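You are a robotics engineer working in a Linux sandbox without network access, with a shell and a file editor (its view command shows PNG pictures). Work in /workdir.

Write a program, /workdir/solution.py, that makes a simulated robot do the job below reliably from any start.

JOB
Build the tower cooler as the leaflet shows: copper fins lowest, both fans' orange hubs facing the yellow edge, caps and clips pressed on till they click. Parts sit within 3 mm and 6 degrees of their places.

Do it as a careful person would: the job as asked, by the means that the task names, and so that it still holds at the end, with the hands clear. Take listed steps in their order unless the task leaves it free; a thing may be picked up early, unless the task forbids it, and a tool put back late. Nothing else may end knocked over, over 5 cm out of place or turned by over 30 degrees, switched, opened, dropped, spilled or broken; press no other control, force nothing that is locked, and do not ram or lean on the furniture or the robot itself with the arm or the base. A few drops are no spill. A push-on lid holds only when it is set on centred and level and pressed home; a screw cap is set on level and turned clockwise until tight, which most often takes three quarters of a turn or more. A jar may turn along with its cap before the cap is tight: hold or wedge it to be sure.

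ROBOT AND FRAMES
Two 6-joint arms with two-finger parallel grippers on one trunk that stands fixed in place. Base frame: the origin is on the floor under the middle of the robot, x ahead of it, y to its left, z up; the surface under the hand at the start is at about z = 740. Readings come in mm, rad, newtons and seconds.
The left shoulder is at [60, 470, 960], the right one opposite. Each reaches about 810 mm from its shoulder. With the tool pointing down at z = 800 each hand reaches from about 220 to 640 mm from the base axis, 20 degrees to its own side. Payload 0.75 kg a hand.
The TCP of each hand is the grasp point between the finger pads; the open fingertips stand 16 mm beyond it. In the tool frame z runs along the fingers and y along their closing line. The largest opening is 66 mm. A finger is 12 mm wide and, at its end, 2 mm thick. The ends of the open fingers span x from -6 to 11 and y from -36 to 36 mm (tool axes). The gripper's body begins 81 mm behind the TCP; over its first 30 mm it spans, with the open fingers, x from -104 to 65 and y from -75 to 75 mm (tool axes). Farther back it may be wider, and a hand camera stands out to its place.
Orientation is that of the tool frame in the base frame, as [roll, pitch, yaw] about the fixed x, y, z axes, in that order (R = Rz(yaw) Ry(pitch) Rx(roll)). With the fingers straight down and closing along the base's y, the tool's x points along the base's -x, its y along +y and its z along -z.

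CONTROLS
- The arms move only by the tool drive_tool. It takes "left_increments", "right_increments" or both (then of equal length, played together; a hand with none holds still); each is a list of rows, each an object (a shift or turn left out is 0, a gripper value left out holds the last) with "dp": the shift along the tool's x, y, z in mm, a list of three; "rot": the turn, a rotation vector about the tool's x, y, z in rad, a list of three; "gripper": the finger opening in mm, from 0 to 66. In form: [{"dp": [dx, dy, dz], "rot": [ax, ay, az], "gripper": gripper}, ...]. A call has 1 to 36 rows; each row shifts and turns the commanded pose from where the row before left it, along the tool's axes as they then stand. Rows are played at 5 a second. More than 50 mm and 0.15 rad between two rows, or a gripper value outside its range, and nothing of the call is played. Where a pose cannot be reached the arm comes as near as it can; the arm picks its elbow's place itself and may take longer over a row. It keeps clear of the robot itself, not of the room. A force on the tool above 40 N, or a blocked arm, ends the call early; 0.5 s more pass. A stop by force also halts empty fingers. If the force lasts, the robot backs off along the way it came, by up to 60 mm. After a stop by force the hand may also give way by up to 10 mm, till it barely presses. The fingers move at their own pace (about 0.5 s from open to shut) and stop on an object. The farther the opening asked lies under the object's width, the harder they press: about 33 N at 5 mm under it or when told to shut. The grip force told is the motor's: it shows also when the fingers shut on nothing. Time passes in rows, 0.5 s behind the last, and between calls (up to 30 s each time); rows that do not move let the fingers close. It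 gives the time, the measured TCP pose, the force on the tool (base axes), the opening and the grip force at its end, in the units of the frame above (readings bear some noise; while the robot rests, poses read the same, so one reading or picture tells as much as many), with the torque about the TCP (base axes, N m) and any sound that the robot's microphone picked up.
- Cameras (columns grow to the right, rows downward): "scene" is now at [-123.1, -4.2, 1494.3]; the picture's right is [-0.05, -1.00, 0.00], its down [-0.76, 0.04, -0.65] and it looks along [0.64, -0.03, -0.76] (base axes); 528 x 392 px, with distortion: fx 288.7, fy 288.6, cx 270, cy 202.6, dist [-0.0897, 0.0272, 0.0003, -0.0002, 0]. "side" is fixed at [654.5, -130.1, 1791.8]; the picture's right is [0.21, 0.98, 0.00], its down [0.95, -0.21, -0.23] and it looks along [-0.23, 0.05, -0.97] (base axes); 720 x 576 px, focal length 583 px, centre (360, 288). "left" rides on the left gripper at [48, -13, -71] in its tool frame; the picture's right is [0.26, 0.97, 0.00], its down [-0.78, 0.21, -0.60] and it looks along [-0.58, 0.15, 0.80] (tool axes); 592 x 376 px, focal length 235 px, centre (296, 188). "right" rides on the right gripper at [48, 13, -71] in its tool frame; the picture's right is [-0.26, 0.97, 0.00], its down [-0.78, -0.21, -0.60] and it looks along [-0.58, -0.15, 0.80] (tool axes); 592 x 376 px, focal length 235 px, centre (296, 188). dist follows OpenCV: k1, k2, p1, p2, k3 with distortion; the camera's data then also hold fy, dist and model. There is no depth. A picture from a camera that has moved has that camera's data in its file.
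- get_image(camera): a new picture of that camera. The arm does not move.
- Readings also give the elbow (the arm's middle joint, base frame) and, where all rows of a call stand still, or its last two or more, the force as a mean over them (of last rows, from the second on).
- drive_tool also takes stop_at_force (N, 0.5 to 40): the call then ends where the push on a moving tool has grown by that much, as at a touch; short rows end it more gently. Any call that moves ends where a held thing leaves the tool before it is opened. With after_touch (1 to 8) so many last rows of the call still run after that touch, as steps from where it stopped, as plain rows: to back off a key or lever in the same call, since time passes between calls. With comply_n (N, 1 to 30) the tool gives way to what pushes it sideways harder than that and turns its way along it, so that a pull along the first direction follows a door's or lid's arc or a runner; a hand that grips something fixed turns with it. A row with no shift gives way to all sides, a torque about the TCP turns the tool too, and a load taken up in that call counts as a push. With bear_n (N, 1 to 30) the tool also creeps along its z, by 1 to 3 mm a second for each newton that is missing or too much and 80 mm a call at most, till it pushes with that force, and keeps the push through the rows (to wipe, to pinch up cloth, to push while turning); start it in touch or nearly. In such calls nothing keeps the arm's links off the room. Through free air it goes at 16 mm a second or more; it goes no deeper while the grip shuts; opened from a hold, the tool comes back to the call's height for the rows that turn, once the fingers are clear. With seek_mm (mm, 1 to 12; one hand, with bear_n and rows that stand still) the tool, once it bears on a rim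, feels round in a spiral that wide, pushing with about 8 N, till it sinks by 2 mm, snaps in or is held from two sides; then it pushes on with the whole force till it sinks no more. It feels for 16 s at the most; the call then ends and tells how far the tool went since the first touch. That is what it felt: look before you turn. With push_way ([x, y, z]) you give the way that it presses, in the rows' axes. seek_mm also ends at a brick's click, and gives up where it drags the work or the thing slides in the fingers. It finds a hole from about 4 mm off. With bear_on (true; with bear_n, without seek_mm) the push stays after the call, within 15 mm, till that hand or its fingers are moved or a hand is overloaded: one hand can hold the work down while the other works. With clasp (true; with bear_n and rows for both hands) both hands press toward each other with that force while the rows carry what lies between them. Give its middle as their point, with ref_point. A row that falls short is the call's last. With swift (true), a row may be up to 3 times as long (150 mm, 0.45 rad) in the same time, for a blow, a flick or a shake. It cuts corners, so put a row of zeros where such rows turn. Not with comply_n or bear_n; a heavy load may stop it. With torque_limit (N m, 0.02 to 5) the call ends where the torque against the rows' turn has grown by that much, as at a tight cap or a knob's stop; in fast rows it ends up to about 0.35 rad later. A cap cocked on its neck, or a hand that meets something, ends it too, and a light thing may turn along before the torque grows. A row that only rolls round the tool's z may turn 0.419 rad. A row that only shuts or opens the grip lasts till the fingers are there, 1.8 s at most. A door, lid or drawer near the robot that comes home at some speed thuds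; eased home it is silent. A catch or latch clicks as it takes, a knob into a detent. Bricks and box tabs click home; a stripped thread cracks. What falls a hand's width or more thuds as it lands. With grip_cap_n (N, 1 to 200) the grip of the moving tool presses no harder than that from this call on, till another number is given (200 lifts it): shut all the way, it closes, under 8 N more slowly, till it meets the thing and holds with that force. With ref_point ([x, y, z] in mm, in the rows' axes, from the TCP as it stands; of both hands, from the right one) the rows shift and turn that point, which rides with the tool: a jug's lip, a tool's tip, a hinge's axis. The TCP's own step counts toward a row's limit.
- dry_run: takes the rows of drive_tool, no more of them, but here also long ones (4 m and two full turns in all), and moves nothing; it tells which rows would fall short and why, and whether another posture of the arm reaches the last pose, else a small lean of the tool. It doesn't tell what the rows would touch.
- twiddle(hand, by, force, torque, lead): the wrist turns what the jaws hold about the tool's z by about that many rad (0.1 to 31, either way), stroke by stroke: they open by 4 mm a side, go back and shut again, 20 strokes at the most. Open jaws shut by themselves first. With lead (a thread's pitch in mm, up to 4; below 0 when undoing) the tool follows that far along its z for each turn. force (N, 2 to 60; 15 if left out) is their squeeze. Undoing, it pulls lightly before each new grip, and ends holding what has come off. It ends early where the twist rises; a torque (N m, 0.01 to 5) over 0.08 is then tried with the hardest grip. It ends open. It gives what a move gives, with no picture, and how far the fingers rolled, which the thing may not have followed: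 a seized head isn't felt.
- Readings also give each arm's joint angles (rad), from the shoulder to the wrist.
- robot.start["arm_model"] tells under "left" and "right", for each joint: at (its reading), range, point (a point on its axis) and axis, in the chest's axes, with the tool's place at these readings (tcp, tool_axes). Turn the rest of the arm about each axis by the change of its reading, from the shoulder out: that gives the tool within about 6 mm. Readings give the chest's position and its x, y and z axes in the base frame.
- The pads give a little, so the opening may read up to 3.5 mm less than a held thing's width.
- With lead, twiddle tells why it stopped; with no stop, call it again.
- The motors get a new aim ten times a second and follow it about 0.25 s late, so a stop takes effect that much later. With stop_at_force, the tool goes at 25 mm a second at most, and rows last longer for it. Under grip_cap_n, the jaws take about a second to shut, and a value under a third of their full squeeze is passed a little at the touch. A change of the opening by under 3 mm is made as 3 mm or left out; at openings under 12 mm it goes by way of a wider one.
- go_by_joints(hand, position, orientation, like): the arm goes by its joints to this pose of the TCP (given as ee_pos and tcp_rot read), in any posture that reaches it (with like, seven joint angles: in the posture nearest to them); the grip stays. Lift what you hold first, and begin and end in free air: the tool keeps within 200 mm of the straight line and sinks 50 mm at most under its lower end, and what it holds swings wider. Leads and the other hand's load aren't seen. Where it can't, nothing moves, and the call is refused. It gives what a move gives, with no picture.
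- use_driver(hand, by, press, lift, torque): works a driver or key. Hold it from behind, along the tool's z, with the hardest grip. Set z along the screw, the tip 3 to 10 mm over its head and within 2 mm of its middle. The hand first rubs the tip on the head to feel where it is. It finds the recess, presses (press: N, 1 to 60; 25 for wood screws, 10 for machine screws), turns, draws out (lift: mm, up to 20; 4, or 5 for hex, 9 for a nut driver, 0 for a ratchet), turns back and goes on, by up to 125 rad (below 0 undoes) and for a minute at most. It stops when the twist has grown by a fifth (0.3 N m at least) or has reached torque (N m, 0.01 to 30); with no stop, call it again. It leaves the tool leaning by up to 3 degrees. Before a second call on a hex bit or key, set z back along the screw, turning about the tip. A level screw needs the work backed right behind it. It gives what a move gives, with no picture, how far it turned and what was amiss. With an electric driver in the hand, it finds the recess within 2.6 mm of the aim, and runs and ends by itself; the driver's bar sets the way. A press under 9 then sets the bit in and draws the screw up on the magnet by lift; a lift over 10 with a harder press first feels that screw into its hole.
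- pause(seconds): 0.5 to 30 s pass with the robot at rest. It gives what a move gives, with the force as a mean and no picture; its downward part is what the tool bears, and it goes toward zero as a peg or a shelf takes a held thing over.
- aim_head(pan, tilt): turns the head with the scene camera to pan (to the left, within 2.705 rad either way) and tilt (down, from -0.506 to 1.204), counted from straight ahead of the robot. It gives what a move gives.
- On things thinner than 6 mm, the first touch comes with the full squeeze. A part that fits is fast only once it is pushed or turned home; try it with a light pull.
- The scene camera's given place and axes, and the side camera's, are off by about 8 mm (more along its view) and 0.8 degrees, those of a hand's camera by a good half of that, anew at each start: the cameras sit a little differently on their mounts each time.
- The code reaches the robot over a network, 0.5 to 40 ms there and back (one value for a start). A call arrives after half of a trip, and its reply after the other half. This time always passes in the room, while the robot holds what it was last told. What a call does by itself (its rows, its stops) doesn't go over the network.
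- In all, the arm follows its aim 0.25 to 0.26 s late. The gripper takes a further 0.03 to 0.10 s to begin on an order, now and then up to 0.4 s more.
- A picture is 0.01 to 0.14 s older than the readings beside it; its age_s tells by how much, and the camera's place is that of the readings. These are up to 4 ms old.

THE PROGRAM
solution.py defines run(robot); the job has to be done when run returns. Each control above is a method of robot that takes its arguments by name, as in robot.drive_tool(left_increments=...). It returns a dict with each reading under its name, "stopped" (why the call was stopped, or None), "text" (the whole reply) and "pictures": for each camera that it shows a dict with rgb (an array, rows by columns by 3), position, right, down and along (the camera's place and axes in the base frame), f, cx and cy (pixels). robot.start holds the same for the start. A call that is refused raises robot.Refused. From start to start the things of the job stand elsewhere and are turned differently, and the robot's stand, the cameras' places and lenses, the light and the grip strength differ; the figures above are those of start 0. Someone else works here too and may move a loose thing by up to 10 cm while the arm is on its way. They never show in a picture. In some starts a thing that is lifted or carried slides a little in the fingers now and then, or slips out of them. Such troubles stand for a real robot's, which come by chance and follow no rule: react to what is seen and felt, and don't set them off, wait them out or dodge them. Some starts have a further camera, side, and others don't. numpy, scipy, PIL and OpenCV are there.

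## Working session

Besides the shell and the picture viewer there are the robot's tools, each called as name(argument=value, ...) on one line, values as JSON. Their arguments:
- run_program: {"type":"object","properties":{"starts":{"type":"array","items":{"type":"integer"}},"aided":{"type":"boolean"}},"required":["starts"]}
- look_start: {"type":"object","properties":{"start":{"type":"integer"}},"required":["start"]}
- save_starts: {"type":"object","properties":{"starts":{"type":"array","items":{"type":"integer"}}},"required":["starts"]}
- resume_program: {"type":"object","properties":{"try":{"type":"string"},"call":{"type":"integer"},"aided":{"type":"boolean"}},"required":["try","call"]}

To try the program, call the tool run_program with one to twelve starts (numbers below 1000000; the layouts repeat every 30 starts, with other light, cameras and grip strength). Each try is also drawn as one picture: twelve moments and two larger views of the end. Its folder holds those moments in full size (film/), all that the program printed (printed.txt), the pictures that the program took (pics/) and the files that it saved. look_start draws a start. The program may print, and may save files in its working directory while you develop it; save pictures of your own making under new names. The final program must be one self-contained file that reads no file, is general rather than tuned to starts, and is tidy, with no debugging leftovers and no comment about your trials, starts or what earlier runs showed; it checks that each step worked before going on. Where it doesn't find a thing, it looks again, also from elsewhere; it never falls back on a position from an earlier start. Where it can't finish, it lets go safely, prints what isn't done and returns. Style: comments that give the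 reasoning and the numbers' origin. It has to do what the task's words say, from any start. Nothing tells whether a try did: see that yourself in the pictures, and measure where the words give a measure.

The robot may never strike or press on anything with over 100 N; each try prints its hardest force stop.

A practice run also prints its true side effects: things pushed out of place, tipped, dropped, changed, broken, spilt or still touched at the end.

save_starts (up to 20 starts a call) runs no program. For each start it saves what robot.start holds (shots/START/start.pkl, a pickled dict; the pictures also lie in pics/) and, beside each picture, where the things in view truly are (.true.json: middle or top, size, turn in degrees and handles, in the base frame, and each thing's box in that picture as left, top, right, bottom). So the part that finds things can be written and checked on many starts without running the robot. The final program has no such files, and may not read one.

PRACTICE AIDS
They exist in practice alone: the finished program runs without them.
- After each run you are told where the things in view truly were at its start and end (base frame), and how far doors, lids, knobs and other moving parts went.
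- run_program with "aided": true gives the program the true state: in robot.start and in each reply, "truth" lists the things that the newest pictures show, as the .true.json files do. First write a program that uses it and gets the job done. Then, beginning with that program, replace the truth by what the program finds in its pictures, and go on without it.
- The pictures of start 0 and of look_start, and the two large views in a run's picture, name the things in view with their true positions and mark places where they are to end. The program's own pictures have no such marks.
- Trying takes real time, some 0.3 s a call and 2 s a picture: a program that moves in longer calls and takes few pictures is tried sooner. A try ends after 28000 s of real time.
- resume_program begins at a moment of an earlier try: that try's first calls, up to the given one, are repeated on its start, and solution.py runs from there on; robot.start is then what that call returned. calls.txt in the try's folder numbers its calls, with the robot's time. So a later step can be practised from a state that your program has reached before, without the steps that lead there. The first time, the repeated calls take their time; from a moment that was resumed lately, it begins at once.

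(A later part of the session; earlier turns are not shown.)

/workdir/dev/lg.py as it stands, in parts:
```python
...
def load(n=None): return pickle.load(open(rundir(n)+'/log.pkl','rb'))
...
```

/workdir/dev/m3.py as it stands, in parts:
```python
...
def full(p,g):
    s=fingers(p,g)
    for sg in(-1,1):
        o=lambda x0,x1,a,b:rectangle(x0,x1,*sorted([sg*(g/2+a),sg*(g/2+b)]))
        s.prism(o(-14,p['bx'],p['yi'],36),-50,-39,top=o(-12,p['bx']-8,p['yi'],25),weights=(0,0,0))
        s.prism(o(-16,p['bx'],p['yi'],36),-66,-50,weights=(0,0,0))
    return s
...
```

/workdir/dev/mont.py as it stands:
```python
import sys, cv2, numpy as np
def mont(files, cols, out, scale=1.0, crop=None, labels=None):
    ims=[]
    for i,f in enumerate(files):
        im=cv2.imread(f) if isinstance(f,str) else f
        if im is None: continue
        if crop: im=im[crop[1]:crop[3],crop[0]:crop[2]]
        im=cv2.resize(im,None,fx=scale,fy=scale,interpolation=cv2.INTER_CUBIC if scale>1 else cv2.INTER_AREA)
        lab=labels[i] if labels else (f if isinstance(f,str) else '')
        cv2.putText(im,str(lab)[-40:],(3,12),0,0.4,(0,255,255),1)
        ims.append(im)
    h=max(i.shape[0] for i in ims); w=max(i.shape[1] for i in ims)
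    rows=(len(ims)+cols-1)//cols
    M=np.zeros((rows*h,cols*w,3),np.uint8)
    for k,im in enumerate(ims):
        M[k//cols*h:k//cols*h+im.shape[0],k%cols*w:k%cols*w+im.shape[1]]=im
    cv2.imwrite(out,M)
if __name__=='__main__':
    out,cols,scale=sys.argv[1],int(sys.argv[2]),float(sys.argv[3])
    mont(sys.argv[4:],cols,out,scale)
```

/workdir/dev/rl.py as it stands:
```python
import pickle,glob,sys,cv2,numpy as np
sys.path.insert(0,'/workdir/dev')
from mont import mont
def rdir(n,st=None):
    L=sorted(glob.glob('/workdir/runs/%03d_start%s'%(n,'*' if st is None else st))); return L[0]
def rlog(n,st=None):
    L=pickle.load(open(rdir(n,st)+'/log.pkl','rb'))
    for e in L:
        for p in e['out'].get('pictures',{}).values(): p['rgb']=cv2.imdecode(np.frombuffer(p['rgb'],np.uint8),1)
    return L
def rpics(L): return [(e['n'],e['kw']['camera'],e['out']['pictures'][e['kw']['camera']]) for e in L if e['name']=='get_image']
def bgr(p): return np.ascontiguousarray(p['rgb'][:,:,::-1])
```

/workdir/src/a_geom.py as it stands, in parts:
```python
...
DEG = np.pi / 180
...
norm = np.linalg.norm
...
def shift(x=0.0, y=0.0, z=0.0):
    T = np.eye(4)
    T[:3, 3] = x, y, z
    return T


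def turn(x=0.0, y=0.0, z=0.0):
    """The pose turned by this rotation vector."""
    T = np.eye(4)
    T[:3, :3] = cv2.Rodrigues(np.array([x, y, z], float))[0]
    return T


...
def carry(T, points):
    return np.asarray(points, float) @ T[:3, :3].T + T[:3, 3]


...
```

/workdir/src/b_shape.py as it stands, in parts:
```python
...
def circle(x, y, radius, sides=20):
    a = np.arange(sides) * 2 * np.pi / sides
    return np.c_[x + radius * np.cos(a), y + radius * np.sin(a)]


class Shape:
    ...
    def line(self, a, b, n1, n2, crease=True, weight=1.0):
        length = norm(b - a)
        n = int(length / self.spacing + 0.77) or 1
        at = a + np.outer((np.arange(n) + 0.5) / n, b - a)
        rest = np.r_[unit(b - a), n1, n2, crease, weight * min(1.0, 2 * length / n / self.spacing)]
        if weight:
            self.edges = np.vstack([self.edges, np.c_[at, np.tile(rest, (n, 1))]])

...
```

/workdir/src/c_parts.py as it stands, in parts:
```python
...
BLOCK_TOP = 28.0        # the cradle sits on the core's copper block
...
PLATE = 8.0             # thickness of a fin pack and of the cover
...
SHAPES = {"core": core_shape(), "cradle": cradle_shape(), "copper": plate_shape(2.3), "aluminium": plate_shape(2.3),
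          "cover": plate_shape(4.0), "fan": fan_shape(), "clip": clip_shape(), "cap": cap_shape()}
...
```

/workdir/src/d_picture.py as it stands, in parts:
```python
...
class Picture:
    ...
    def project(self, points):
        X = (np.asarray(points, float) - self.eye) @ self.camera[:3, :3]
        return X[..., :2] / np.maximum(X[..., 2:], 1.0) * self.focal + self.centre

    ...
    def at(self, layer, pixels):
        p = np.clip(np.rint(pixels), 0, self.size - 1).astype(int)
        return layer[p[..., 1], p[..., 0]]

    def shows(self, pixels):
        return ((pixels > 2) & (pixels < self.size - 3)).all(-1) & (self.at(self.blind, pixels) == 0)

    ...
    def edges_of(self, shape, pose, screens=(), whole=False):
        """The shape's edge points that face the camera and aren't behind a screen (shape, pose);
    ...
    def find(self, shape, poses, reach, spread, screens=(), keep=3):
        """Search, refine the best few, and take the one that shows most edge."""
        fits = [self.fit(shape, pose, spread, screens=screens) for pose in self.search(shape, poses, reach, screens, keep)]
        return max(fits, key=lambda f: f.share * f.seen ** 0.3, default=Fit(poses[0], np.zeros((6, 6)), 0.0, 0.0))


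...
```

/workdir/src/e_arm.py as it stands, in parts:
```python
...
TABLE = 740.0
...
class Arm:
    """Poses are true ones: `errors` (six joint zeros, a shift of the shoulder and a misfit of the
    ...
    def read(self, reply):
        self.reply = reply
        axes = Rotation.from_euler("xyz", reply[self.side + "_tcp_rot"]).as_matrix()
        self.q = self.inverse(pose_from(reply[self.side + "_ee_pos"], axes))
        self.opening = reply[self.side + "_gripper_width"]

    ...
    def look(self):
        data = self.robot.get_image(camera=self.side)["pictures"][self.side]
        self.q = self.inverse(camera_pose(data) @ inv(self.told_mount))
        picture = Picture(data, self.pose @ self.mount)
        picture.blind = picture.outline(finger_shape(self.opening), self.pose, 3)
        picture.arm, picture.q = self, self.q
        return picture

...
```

```bash
cd /workdir && cat > dev/lay.py <<'EOF'
import json,glob,numpy as np
NAME={'cooler core':'core','fan cradle':'cradle','copper fin pack':'copper','aluminium fin pack':'aluminium','top cover':'cover','cooler fan':'fan','pipe cap':'cap','fan clip':'clip'}
def layout(s):
    T=[]
    for f in glob.glob(f'/workdir/shots/{s}/**/*.true.json',recursive=True):
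        d=json.load(open(f)); L=d if isinstance(d,list) else d.get('things',d)
        for t in L:
            if not any(u['name']==t['name'] and np.linalg.norm(np.array(u['centre'])-t['centre'])<5 for u in T): T.append(t)
    return T
EOF
python - <<'EOF'
import sys; sys.path.insert(0,'/workdir/dev')
from lay import *
import collections
for s in range(30):
    T=layout(s)
    print(s,' '.join('%s(%d,%d,%.0f|%.0f,%s)'%(NAME[t['name']],*t['centre'],t['tilt'],'%.0f-%.0f'%tuple(np.array(t['foot_top_z'])-740)) for t in T if NAME.get(t['name']) in('clip',) or (NAME.get(t['name']) in('cap','fan','cover','cradle','core') and (t['tilt']>1 or t['foot_top_z'][0]>741))))
print([t for t in layout(0) if t['name']=='fan clip'])
print(collections.Counter(t['name'] for s in range(30) for t in layout(s)))
EOF
```

```text
0 cap(460,-477,754|0,8-20) clip(461,-392,754|96,7-21)
1 clip(313,-286,754|96,7-21)
2 clip(681,-242,746|96,-1-13)
3 cap(564,-120,754|3,7-21) clip(559,-263,746|96,-1-13)
4 clip(467,-199,746|96,-1-13)
5 clip(298,-185,752|90,-1-26)
6 clip(349,-356,746|96,-1-13)
7 cap(422,-297,754|0,8-20) clip(648,-95,746|96,-1-13)
8 clip(381,-302,750|70,-2-21)
9 clip(536,-363,746|96,-1-13)
10 clip(314,-103,746|96,-1-13)
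11 cap(601,-108,754|0,8-20) clip(383,-374,746|96,-1-13)
12 clip(628,-166,746|96,-1-13)
13 cap(352,-295,754|0,8-20) clip(335,-104,746|96,-1-13)
14 clip(365,-394,752|93,-1-24)
15 clip(676,-190,746|96,-1-13) clip(505,-117,754|93,7-20)
16 cap(319,-342,754|0,8-20) clip(395,-340,754|96,7-21)
17 clip(338,-283,749|90,-1-20)
18 cap(667,-275,754|3,8-21) clip(464,-379,750|90,-1-21)
19 cap(422,-444,754|0,8-20) clip(488,-509,746|96,-1-13)
20 clip(309,-328,746|96,-1-13)
21 clip(597,-387,746|96,-1-13)
22 cap(462,-252,754|0,8-20) cap(593,-83,754|0,8-20) clip(687,-340,746|96,-1-13)
23 clip(393,-24,746|96,-1-13)
24 cap(368,-224,754|0,8-20) clip(536,-254,746|96,-1-13)
25 cap(409,-167,754|0,8-20) clip(425,-288,746|96,-1-13)
26 clip(288,-5,746|96,-1-13)
27 cap(375,-332,746|90,-2-13) clip(429,-278,754|96,7-21)
28 cap(392,-330,746|90,-2-13) cap(378,-264,754|0,8-20) cap(546,-97,754|0,8-20) clip(679,-201,746|96,-1-13)
29 cap(535,-9,754|0,8-20) cap(545,-36,754|0,8-20) clip(281,-353,746|96,-1-13)
[{'name': 'fan clip', 'centre': [461.0, -392.0, 754.0], 'size': [12.0, 103.0, 24.0], 'yaw': 172.0, 'tilt': 96, 'foot_top_z': [747.0, 761.0], 'box': [166, 341, 226, 359]}]
Counter({'aluminium fin pack': 120, 'pipe cap': 119, 'copper fin pack': 60, 'cooler fan': 60, 'fan clip': 31, 'cooler core': 30, 'fan cradle': 30, 'top cover': 30})
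```

```bash
cd /workdir && cat > src/f_sight.py <<'EOF'
# ======================================================================================
# Sighting parts anywhere in a picture: colours propose, edges decide.
# ======================================================================================
MAT = np.array([83.0, 142.0, 148.0])    # the mat's usual colour serves as the white balance


def colours(picture):
    """Masks by name.  Hue is in degrees, saturation runs to 1 and value to 255."""
    def split(rgb):
        h, s, v = cv2.split(cv2.cvtColor(rgb, cv2.COLOR_RGB2HSV))
        return h, s, v, (h > 165) & (h < 200) & (s > 0.3) & (v > 50) & (picture.blind == 0)

    rgb = picture.image
    mat = split(rgb)[3]
    if mat.sum() > 1500:
        rgb = (rgb * MAT / np.median(rgb[mat], axis=0)).astype(np.float32)
    h, s, v, mat = split(rgb)
    warmth = (rgb[..., 0] - rgb[..., 2]) / (v + 1)
    return {"mat": mat,
            "red": ((h > 340) | (h < 11)) & (s > 0.35) & (v > 45),
            "copper": (h >= 11) & (h < 34) & (s > 0.38) & (v > 45),
            "yellow": (h > 38) & (h < 75) & (s > 0.42) & (v > 110),
            "blue": (h > 208) & (h < 245) & (s > 0.42) & (v > 55),
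            "pale": (v > 125) & (s < 0.25) & (warmth < 0.1),
            "dark": (v < 55) | ((v < 110) & (s < 0.3))}
EOF
cat > dev/d0.py <<'EOF'
import sys,pickle,time,glob; sys.path.insert(0,'/workdir/dev')
from rl import *
from lay import *
for f in sorted(glob.glob('/workdir/src/[a-z]_*.py')): exec(compile(open(f).read(),f,'exec'))
np.set_printoptions(precision=2,suppress=True,linewidth=200)
def tT(t): return shift(t['centre'][0],t['centre'][1],t['foot_top_z'][0])@turn(z=t['yaw']*DEG)
def draw(pic,sh,T,im=None,z=2,col=(0,255,0),screens=()):
    if im is None: im=cv2.resize(np.ascontiguousarray(pic.rgb[:,:,::-1]),None,fx=z,fy=z,interpolation=cv2.INTER_CUBIC)
    e=pic.edges_of(sh,T,screens)
    for u in pic.project(carry(T,e[:,:3])): cv2.circle(im,tuple(((u+.5)*z-.5).round().astype(int)),1 if z>1 else 0,col,-1)
    return im
class Fake:
    """replays a log for Arm construction and looks"""
    def __init__(s,L): s.L=L; s.i=0
    def nxt(s,name):
        while s.L[s.i]['name']!=name: s.i+=1
        s.i+=1; return s.L[s.i-1]['out']
    def pause(s,**k): return s.nxt('pause')
    def get_image(s,**k): return s.nxt('get_image')
def survey(n,st):
    L=rlog(n,st); r=Fake(L); arms={h:Arm(r,h) for h in('left','right')}; pics=[]
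    for i in range(r.i,len(L)):
        e=L[i]
        if e['name']=='get_image':
            a=arms[e['kw']['camera']]; r.i=i; p=a.look(); p.truth=e['out'].get('truth'); p.n=e['n']; pics.append(p)
        elif 'left_gripper_width' in e['out']:
            for a in arms.values(): a.opening=e['out'][a.side+'_gripper_width']
    return arms,pics
EOF
cat > dev/d1.py <<'EOF'
exec(open('/workdir/dev/d0.py').read())
C={'mat':(90,90,0),'red':(0,0,255),'copper':(0,120,255),'yellow':(0,255,255),'blue':(255,0,0),'pale':(255,255,255),'dark':(0,0,0)}
ims=[]
for st,ks in((19,(1,5,6)),(27,(1,2,6)),(28,(1,2,12))):
    arms,pics=survey(13,st)
    for k in ks:
        p=pics[k]; m=colours(p); im=np.full(p.rgb.shape,128,np.uint8)
        for c in C: im[m[c]]=C[c]
        ims.append(np.vstack([p.rgb[:190,:,::-1],im[:190]]))
mont(ims,3,'/workdir/v/d1.png')
EOF
python dev/d1.py
```

```text
(no output)
```

View /workdir/v/d1.png

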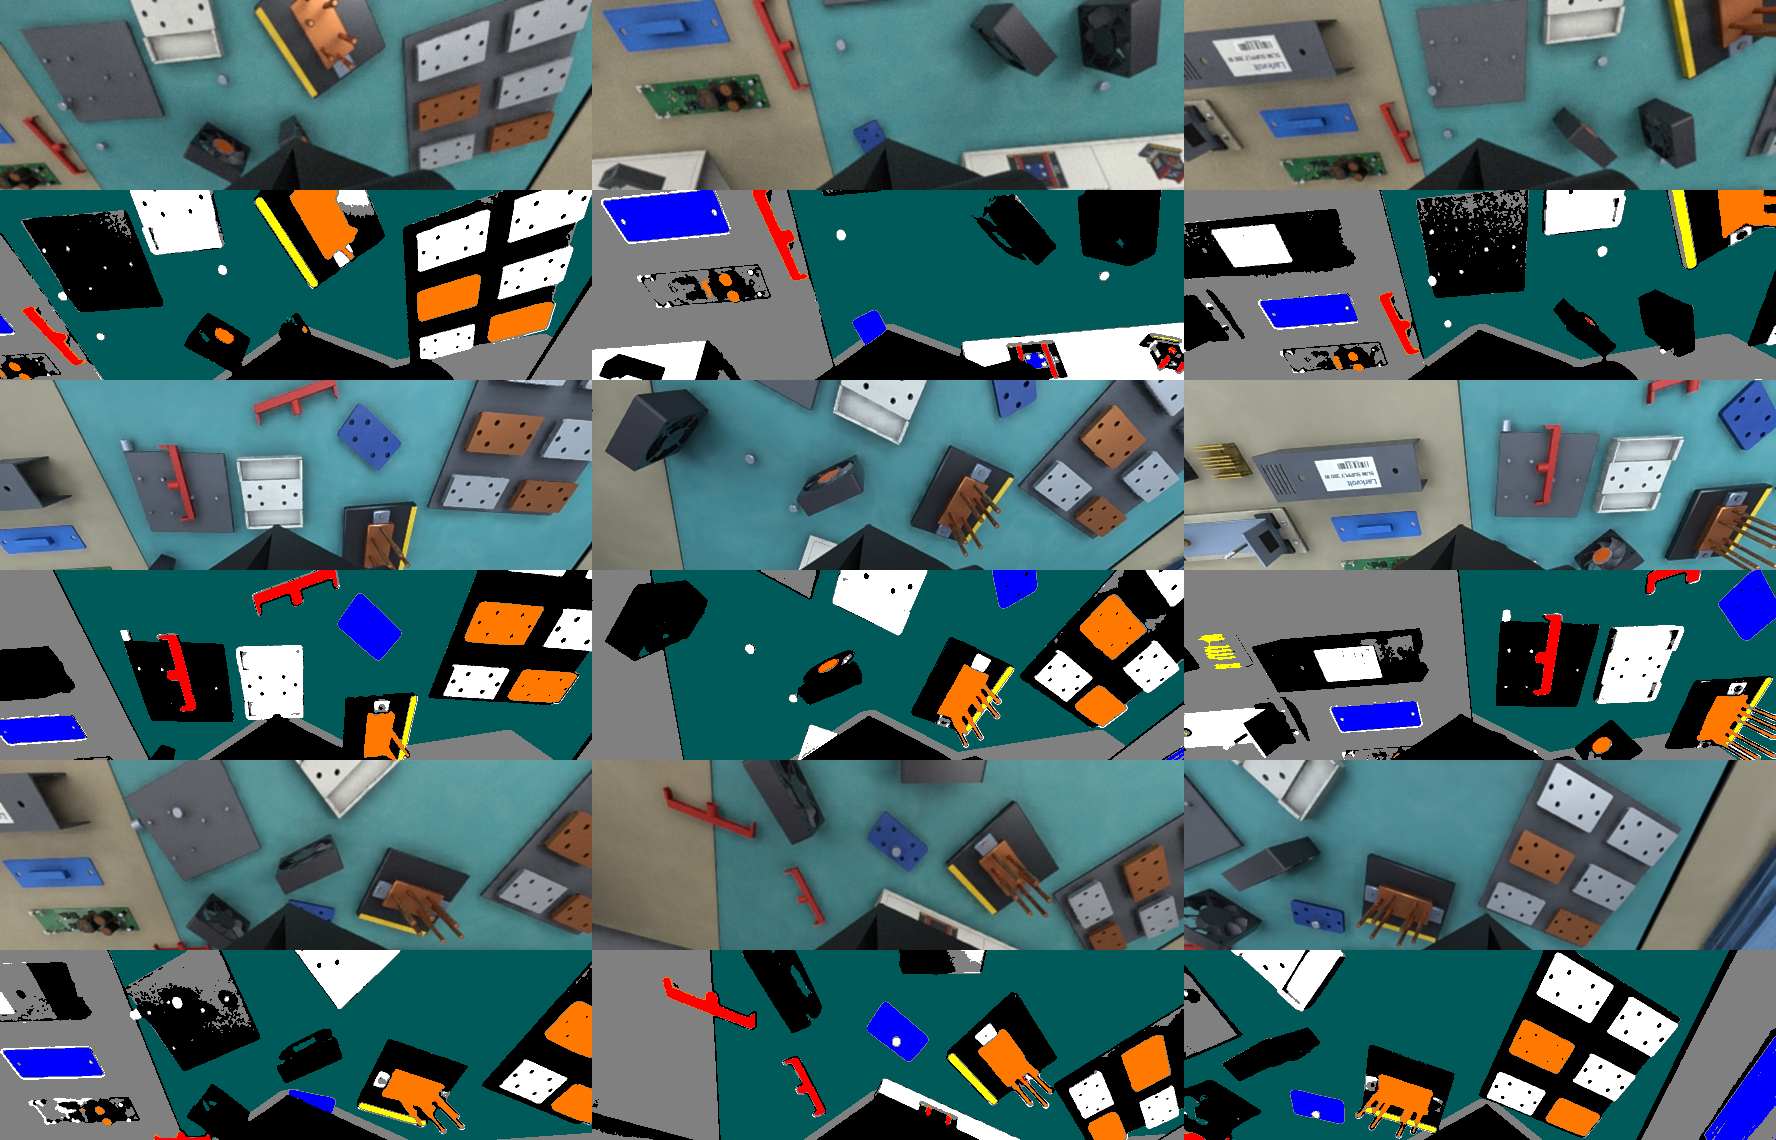

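```bash
cd /workdir && cat >> src/f_sight.py <<'EOF'


def lattice(xs, ys, zs):
    return np.stack(np.meshgrid(xs, ys, zs), -1).reshape(-1, 3).astype(float)


def ring(x, y, z):
    points = lattice(np.linspace(-x, x, 6), np.linspace(-y, y, 5), z)
    return points[(np.abs(points[:, 0]) == x) | (np.abs(points[:, 1]) == y)]


def plate_paint(colour):
    return [(colour, True, lattice((-34, -25, -8, 8, 25, 34), (-16, -5, 5, 16), PLATE)), (colour, False, ring(47, 29, 4))]


# For each kind: (colour, whether it must be there or must not, points in the part's frame).
PAINT = {
    "copper": plate_paint("copper"), "aluminium": plate_paint("pale"), "cover": plate_paint("blue"),
    "cradle": [("pale", True, lattice((-38, -10, 10, 38), (-45, -18, 18, 45), 17)), ("pale", False, ring(53, 60, 11))],
    "core": [("copper", True, lattice((-32, 0, 32), (-13, 13), BLOCK_TOP)),
             ("yellow", True, lattice(np.linspace(-54, 54, 7), -51.5, 16)),
             ("dark", True, lattice((-57, 57), (-38, 34, 47), 16))],
    "fan": [("frame", True, np.vstack([lattice((-35, -18, 0, 18, 35), (-8, 8), 78), lattice((-35, 35), (-8, 8), (4, 14, 66))])),
            ("frame", False, np.vstack([ring(46, 18, 82), ring(46, 18, 0)]))],
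    "clip": [("red", True, np.vstack([lattice(0, np.linspace(-47, 47, 7), 20), lattice(0, 0, (4, 8, 12))])),
             ("red", False, np.vstack([lattice(0, (-45, -25, 0, 25, 45), 33), lattice(0, (-30, -18, 18, 30), 6)]))]}
# How each kind is found lying: packs lie on pegs in a tray, a clip on its side, where the
# socket props it up by 6 degrees.  Each is (pose, turn after which it looks the same).
RESTS = {"copper": (shift(z=TABLE + 15), np.pi), "aluminium": (shift(z=TABLE + 15), np.pi),
         "cover": (shift(z=TABLE), np.pi), "cradle": (shift(z=TABLE), np.pi), "core": (shift(z=TABLE), 2 * np.pi),
         "fan": (shift(z=TABLE), np.pi), "clip": (shift(z=TABLE + 10) @ turn(y=96 * DEG), 2 * np.pi)}
BENCH = lattice(np.arange(170, 800, 4), np.arange(-640, 520, 4), 0)


def painted(picture, masks, patches, pose, slides=np.zeros((1, 3))):
    """For each slide of the pose, how well each patch agrees; what is out of sight counts half."""
    scores = []
    for colour, wanted, points in patches:
        pixels = picture.project(carry(pose, points) + slides[:, None])
        scores.append(np.where(picture.shows(pixels), picture.at(masks[colour], pixels) == wanted, 0.5).mean(1))
    return np.array(scores)


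def proposals(picture, masks, kind, rest, period):
    """Poses on the bench at which the colours look like this kind, best first."""
    patches, found = PAINT[kind], []
    colour, _, points = patches[0]
    pixels = picture.project(BENCH + (0, 0, carry(rest, points)[0, 2]))
    seeds = BENCH[picture.shows(pixels) & picture.at(cv2.dilate(masks[colour].astype(np.uint8), np.ones((3, 3))) > 0, pixels)]
    for yaw in np.arange(0, period - 0.01, 10 * DEG):
        pose = turn(z=yaw) @ rest
        middle = shift(*-carry(pose, points).mean(0)[:2]) @ pose
        slides = seeds[painted(picture, masks, [(colour, True, points[::3])], middle, seeds)[0] > 0.65]
        scores = painted(picture, masks, patches, middle, slides)
        good = (scores[0] > 0.7) & (scores.min(0) > 0.45) & (scores.mean(0) > 0.72)
        found += [(score, slide, middle) for score, slide in zip(scores.mean(0)[good], slides[good])]
    found.sort(key=lambda item: -item[0])
    kept = []
    for score, slide, middle in found:
        if len(kept) < 7 and all(norm(slide - other) > 24 for other, _ in kept):
            kept.append((slide, shift(*slide) @ middle))
    return [pose for _, pose in kept]


def turned(pose, angle, about=(0, 0, 0)):
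    """The pose turned about the vertical through one of its points."""
    pivot = carry(pose, about)
    return shift(*pivot) @ turn(z=angle) @ shift(*-pivot) @ pose


def parts_in(picture, kinds=tuple(RESTS)):
    """(kind, fit) for every larger part that the picture shows well."""
    masks, found = colours(picture), []
    masks["frame"] = masks["dark"] | masks["copper"]
    for kind in kinds:
        shape = SHAPES[kind]
        spread = (8, 15, 8, 0.15, 0.15, 0.15) if kind == "clip" else (15, 15, 8, 0.03, 0.03, 0.15)
        for pose in proposals(picture, masks, kind, *RESTS[kind]):
            fit = picture.find(shape, [turned(pose, a * DEG) for a in (-8, 0, 8)], 7, spread, keep=2)
            whole = picture.edges_of(shape, fit.pose, whole=True)[:, 13].sum()
            fit.paint = painted(picture, masks, PAINT[kind], fit.pose)[:, 0]
            fit.part = fit.seen / whole
            found.append((kind, fit))
    return found
EOF
cat > dev/d2.py <<'EOF'
exec(open('/workdir/dev/d0.py').read())
out=[]
for st in (0,5,12,18,19,26,27,28):
    arms,pics=survey(13,st); t=time.time()
    for i,p in enumerate(pics):
        T=layout(st)+[x for x in p.truth]
        for k,f in parts_in(p):
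            c=carry(f.pose,(0,0,12 if k=='clip' else 0))
            d=min([norm(np.array(x['centre'][:2])-c[:2]) for x in T if NAME.get(x['name'])==k],default=999)
            out.append((st,i,k,f,d))
    print(st,time.time()-t,len(out))
    ims=[]
    for i,p in enumerate(pics):
        im=np.ascontiguousarray(p.rgb[:,:,::-1]).copy()
        for s_,i_,k,f,d in out:
            if s_==st and i_==i:
                draw(p,SHAPES[k],f.pose,im,1,(0,255,0) if f.share>0.55 else (255,0,255)); u=p.project(f.pose[:3,3]).astype(int)
                cv2.putText(im,'%s %.2f'%(k[:3],f.share),(u[0]-25,u[1]),0,0.38,(0,255,255),1)
        ims.append(im[:230])
    mont(ims,3,f'/workdir/v/d2_{st}.png')
pickle.dump([(s,i,k,f.share,f.part,f.paint,d,f.pose) for s,i,k,f,d in out],open('/workdir/dev/d2.pkl','wb'))
EOF
python dev/d2.py
```

```text
0 8.417864561080933 304
5 9.202998638153076 607
12 7.6232054233551025 889
18 9.305527210235596 1214
19 9.702649116516113 1509
26 9.61993956565857 1818
27 8.04680323600769 2113
28 11.537153244018555 2459
```

View /workdir/v/d2_19.png

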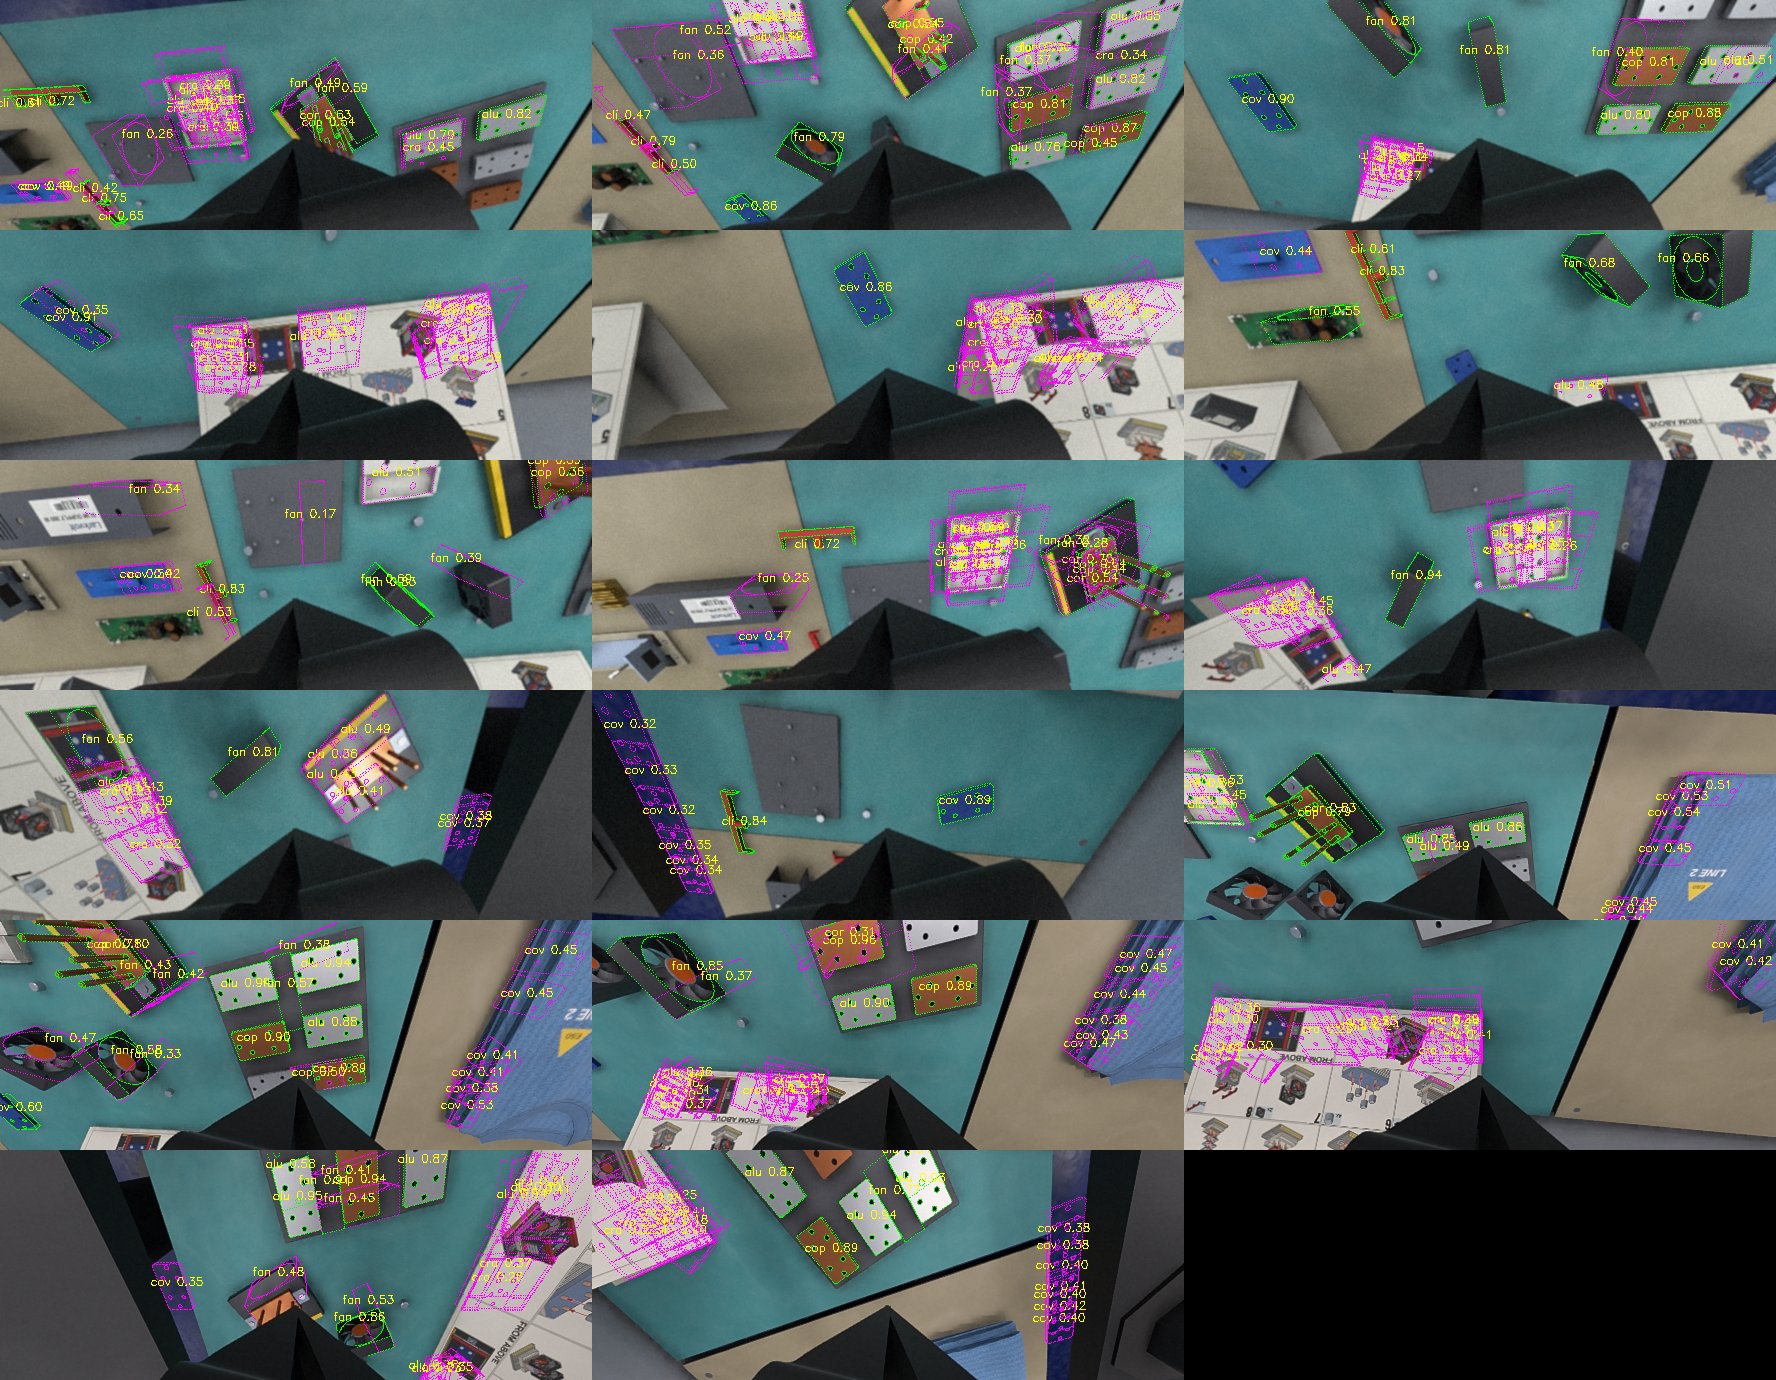

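```bash
cd /workdir && cat > dev/d3.py <<'EOF'
import pickle,numpy as np,cv2
D=pickle.load(open('/workdir/dev/d2.pkl','rb'))
ims=[]
for k in('copper','aluminium','cover','cradle','core','fan','clip'):
    im=np.full((400,400,3),255,np.uint8)
    for g in np.arange(0.3,1.01,.1):
        cv2.line(im,(int((g-.2)*480),0),(int((g-.2)*480),400),(220,220,220)); cv2.putText(im,'%.1f'%g,(int((g-.2)*480)-10,395),0,.35,(0,0,0))
        y=int(400-(g-.35)*600); cv2.line(im,(0,y),(400,y),(220,220,220)); cv2.putText(im,'%.1f'%g,(0,y),0,.35,(0,0,0))
    for s,i,kk,sh,part,paint,d,pose in D:
        if kk!=k: continue
        best=max(x[3] for x in D if x[:3]==(s,i,k) and np.linalg.norm(x[7][:2,3]-pose[:2,3])<55)==sh
        col=((0,160,0) if best else (255,150,0)) if d<45 else (0,0,255)
        cv2.circle(im,(int((sh-.2)*480),int(400-(paint.mean()-.35)*600)),3,col,-1 if part>0.7 else 1)
    cv2.putText(im,k,(30,380),0,.7,(0,0,0)); ims.append(im)
ims.append(ims[0]*0)
cv2.imwrite('/workdir/v/d3.png',np.vstack([np.hstack(ims[:4]),np.hstack(ims[4:])]))
EOF
python dev/d3.py
```

```text
(no output)
```

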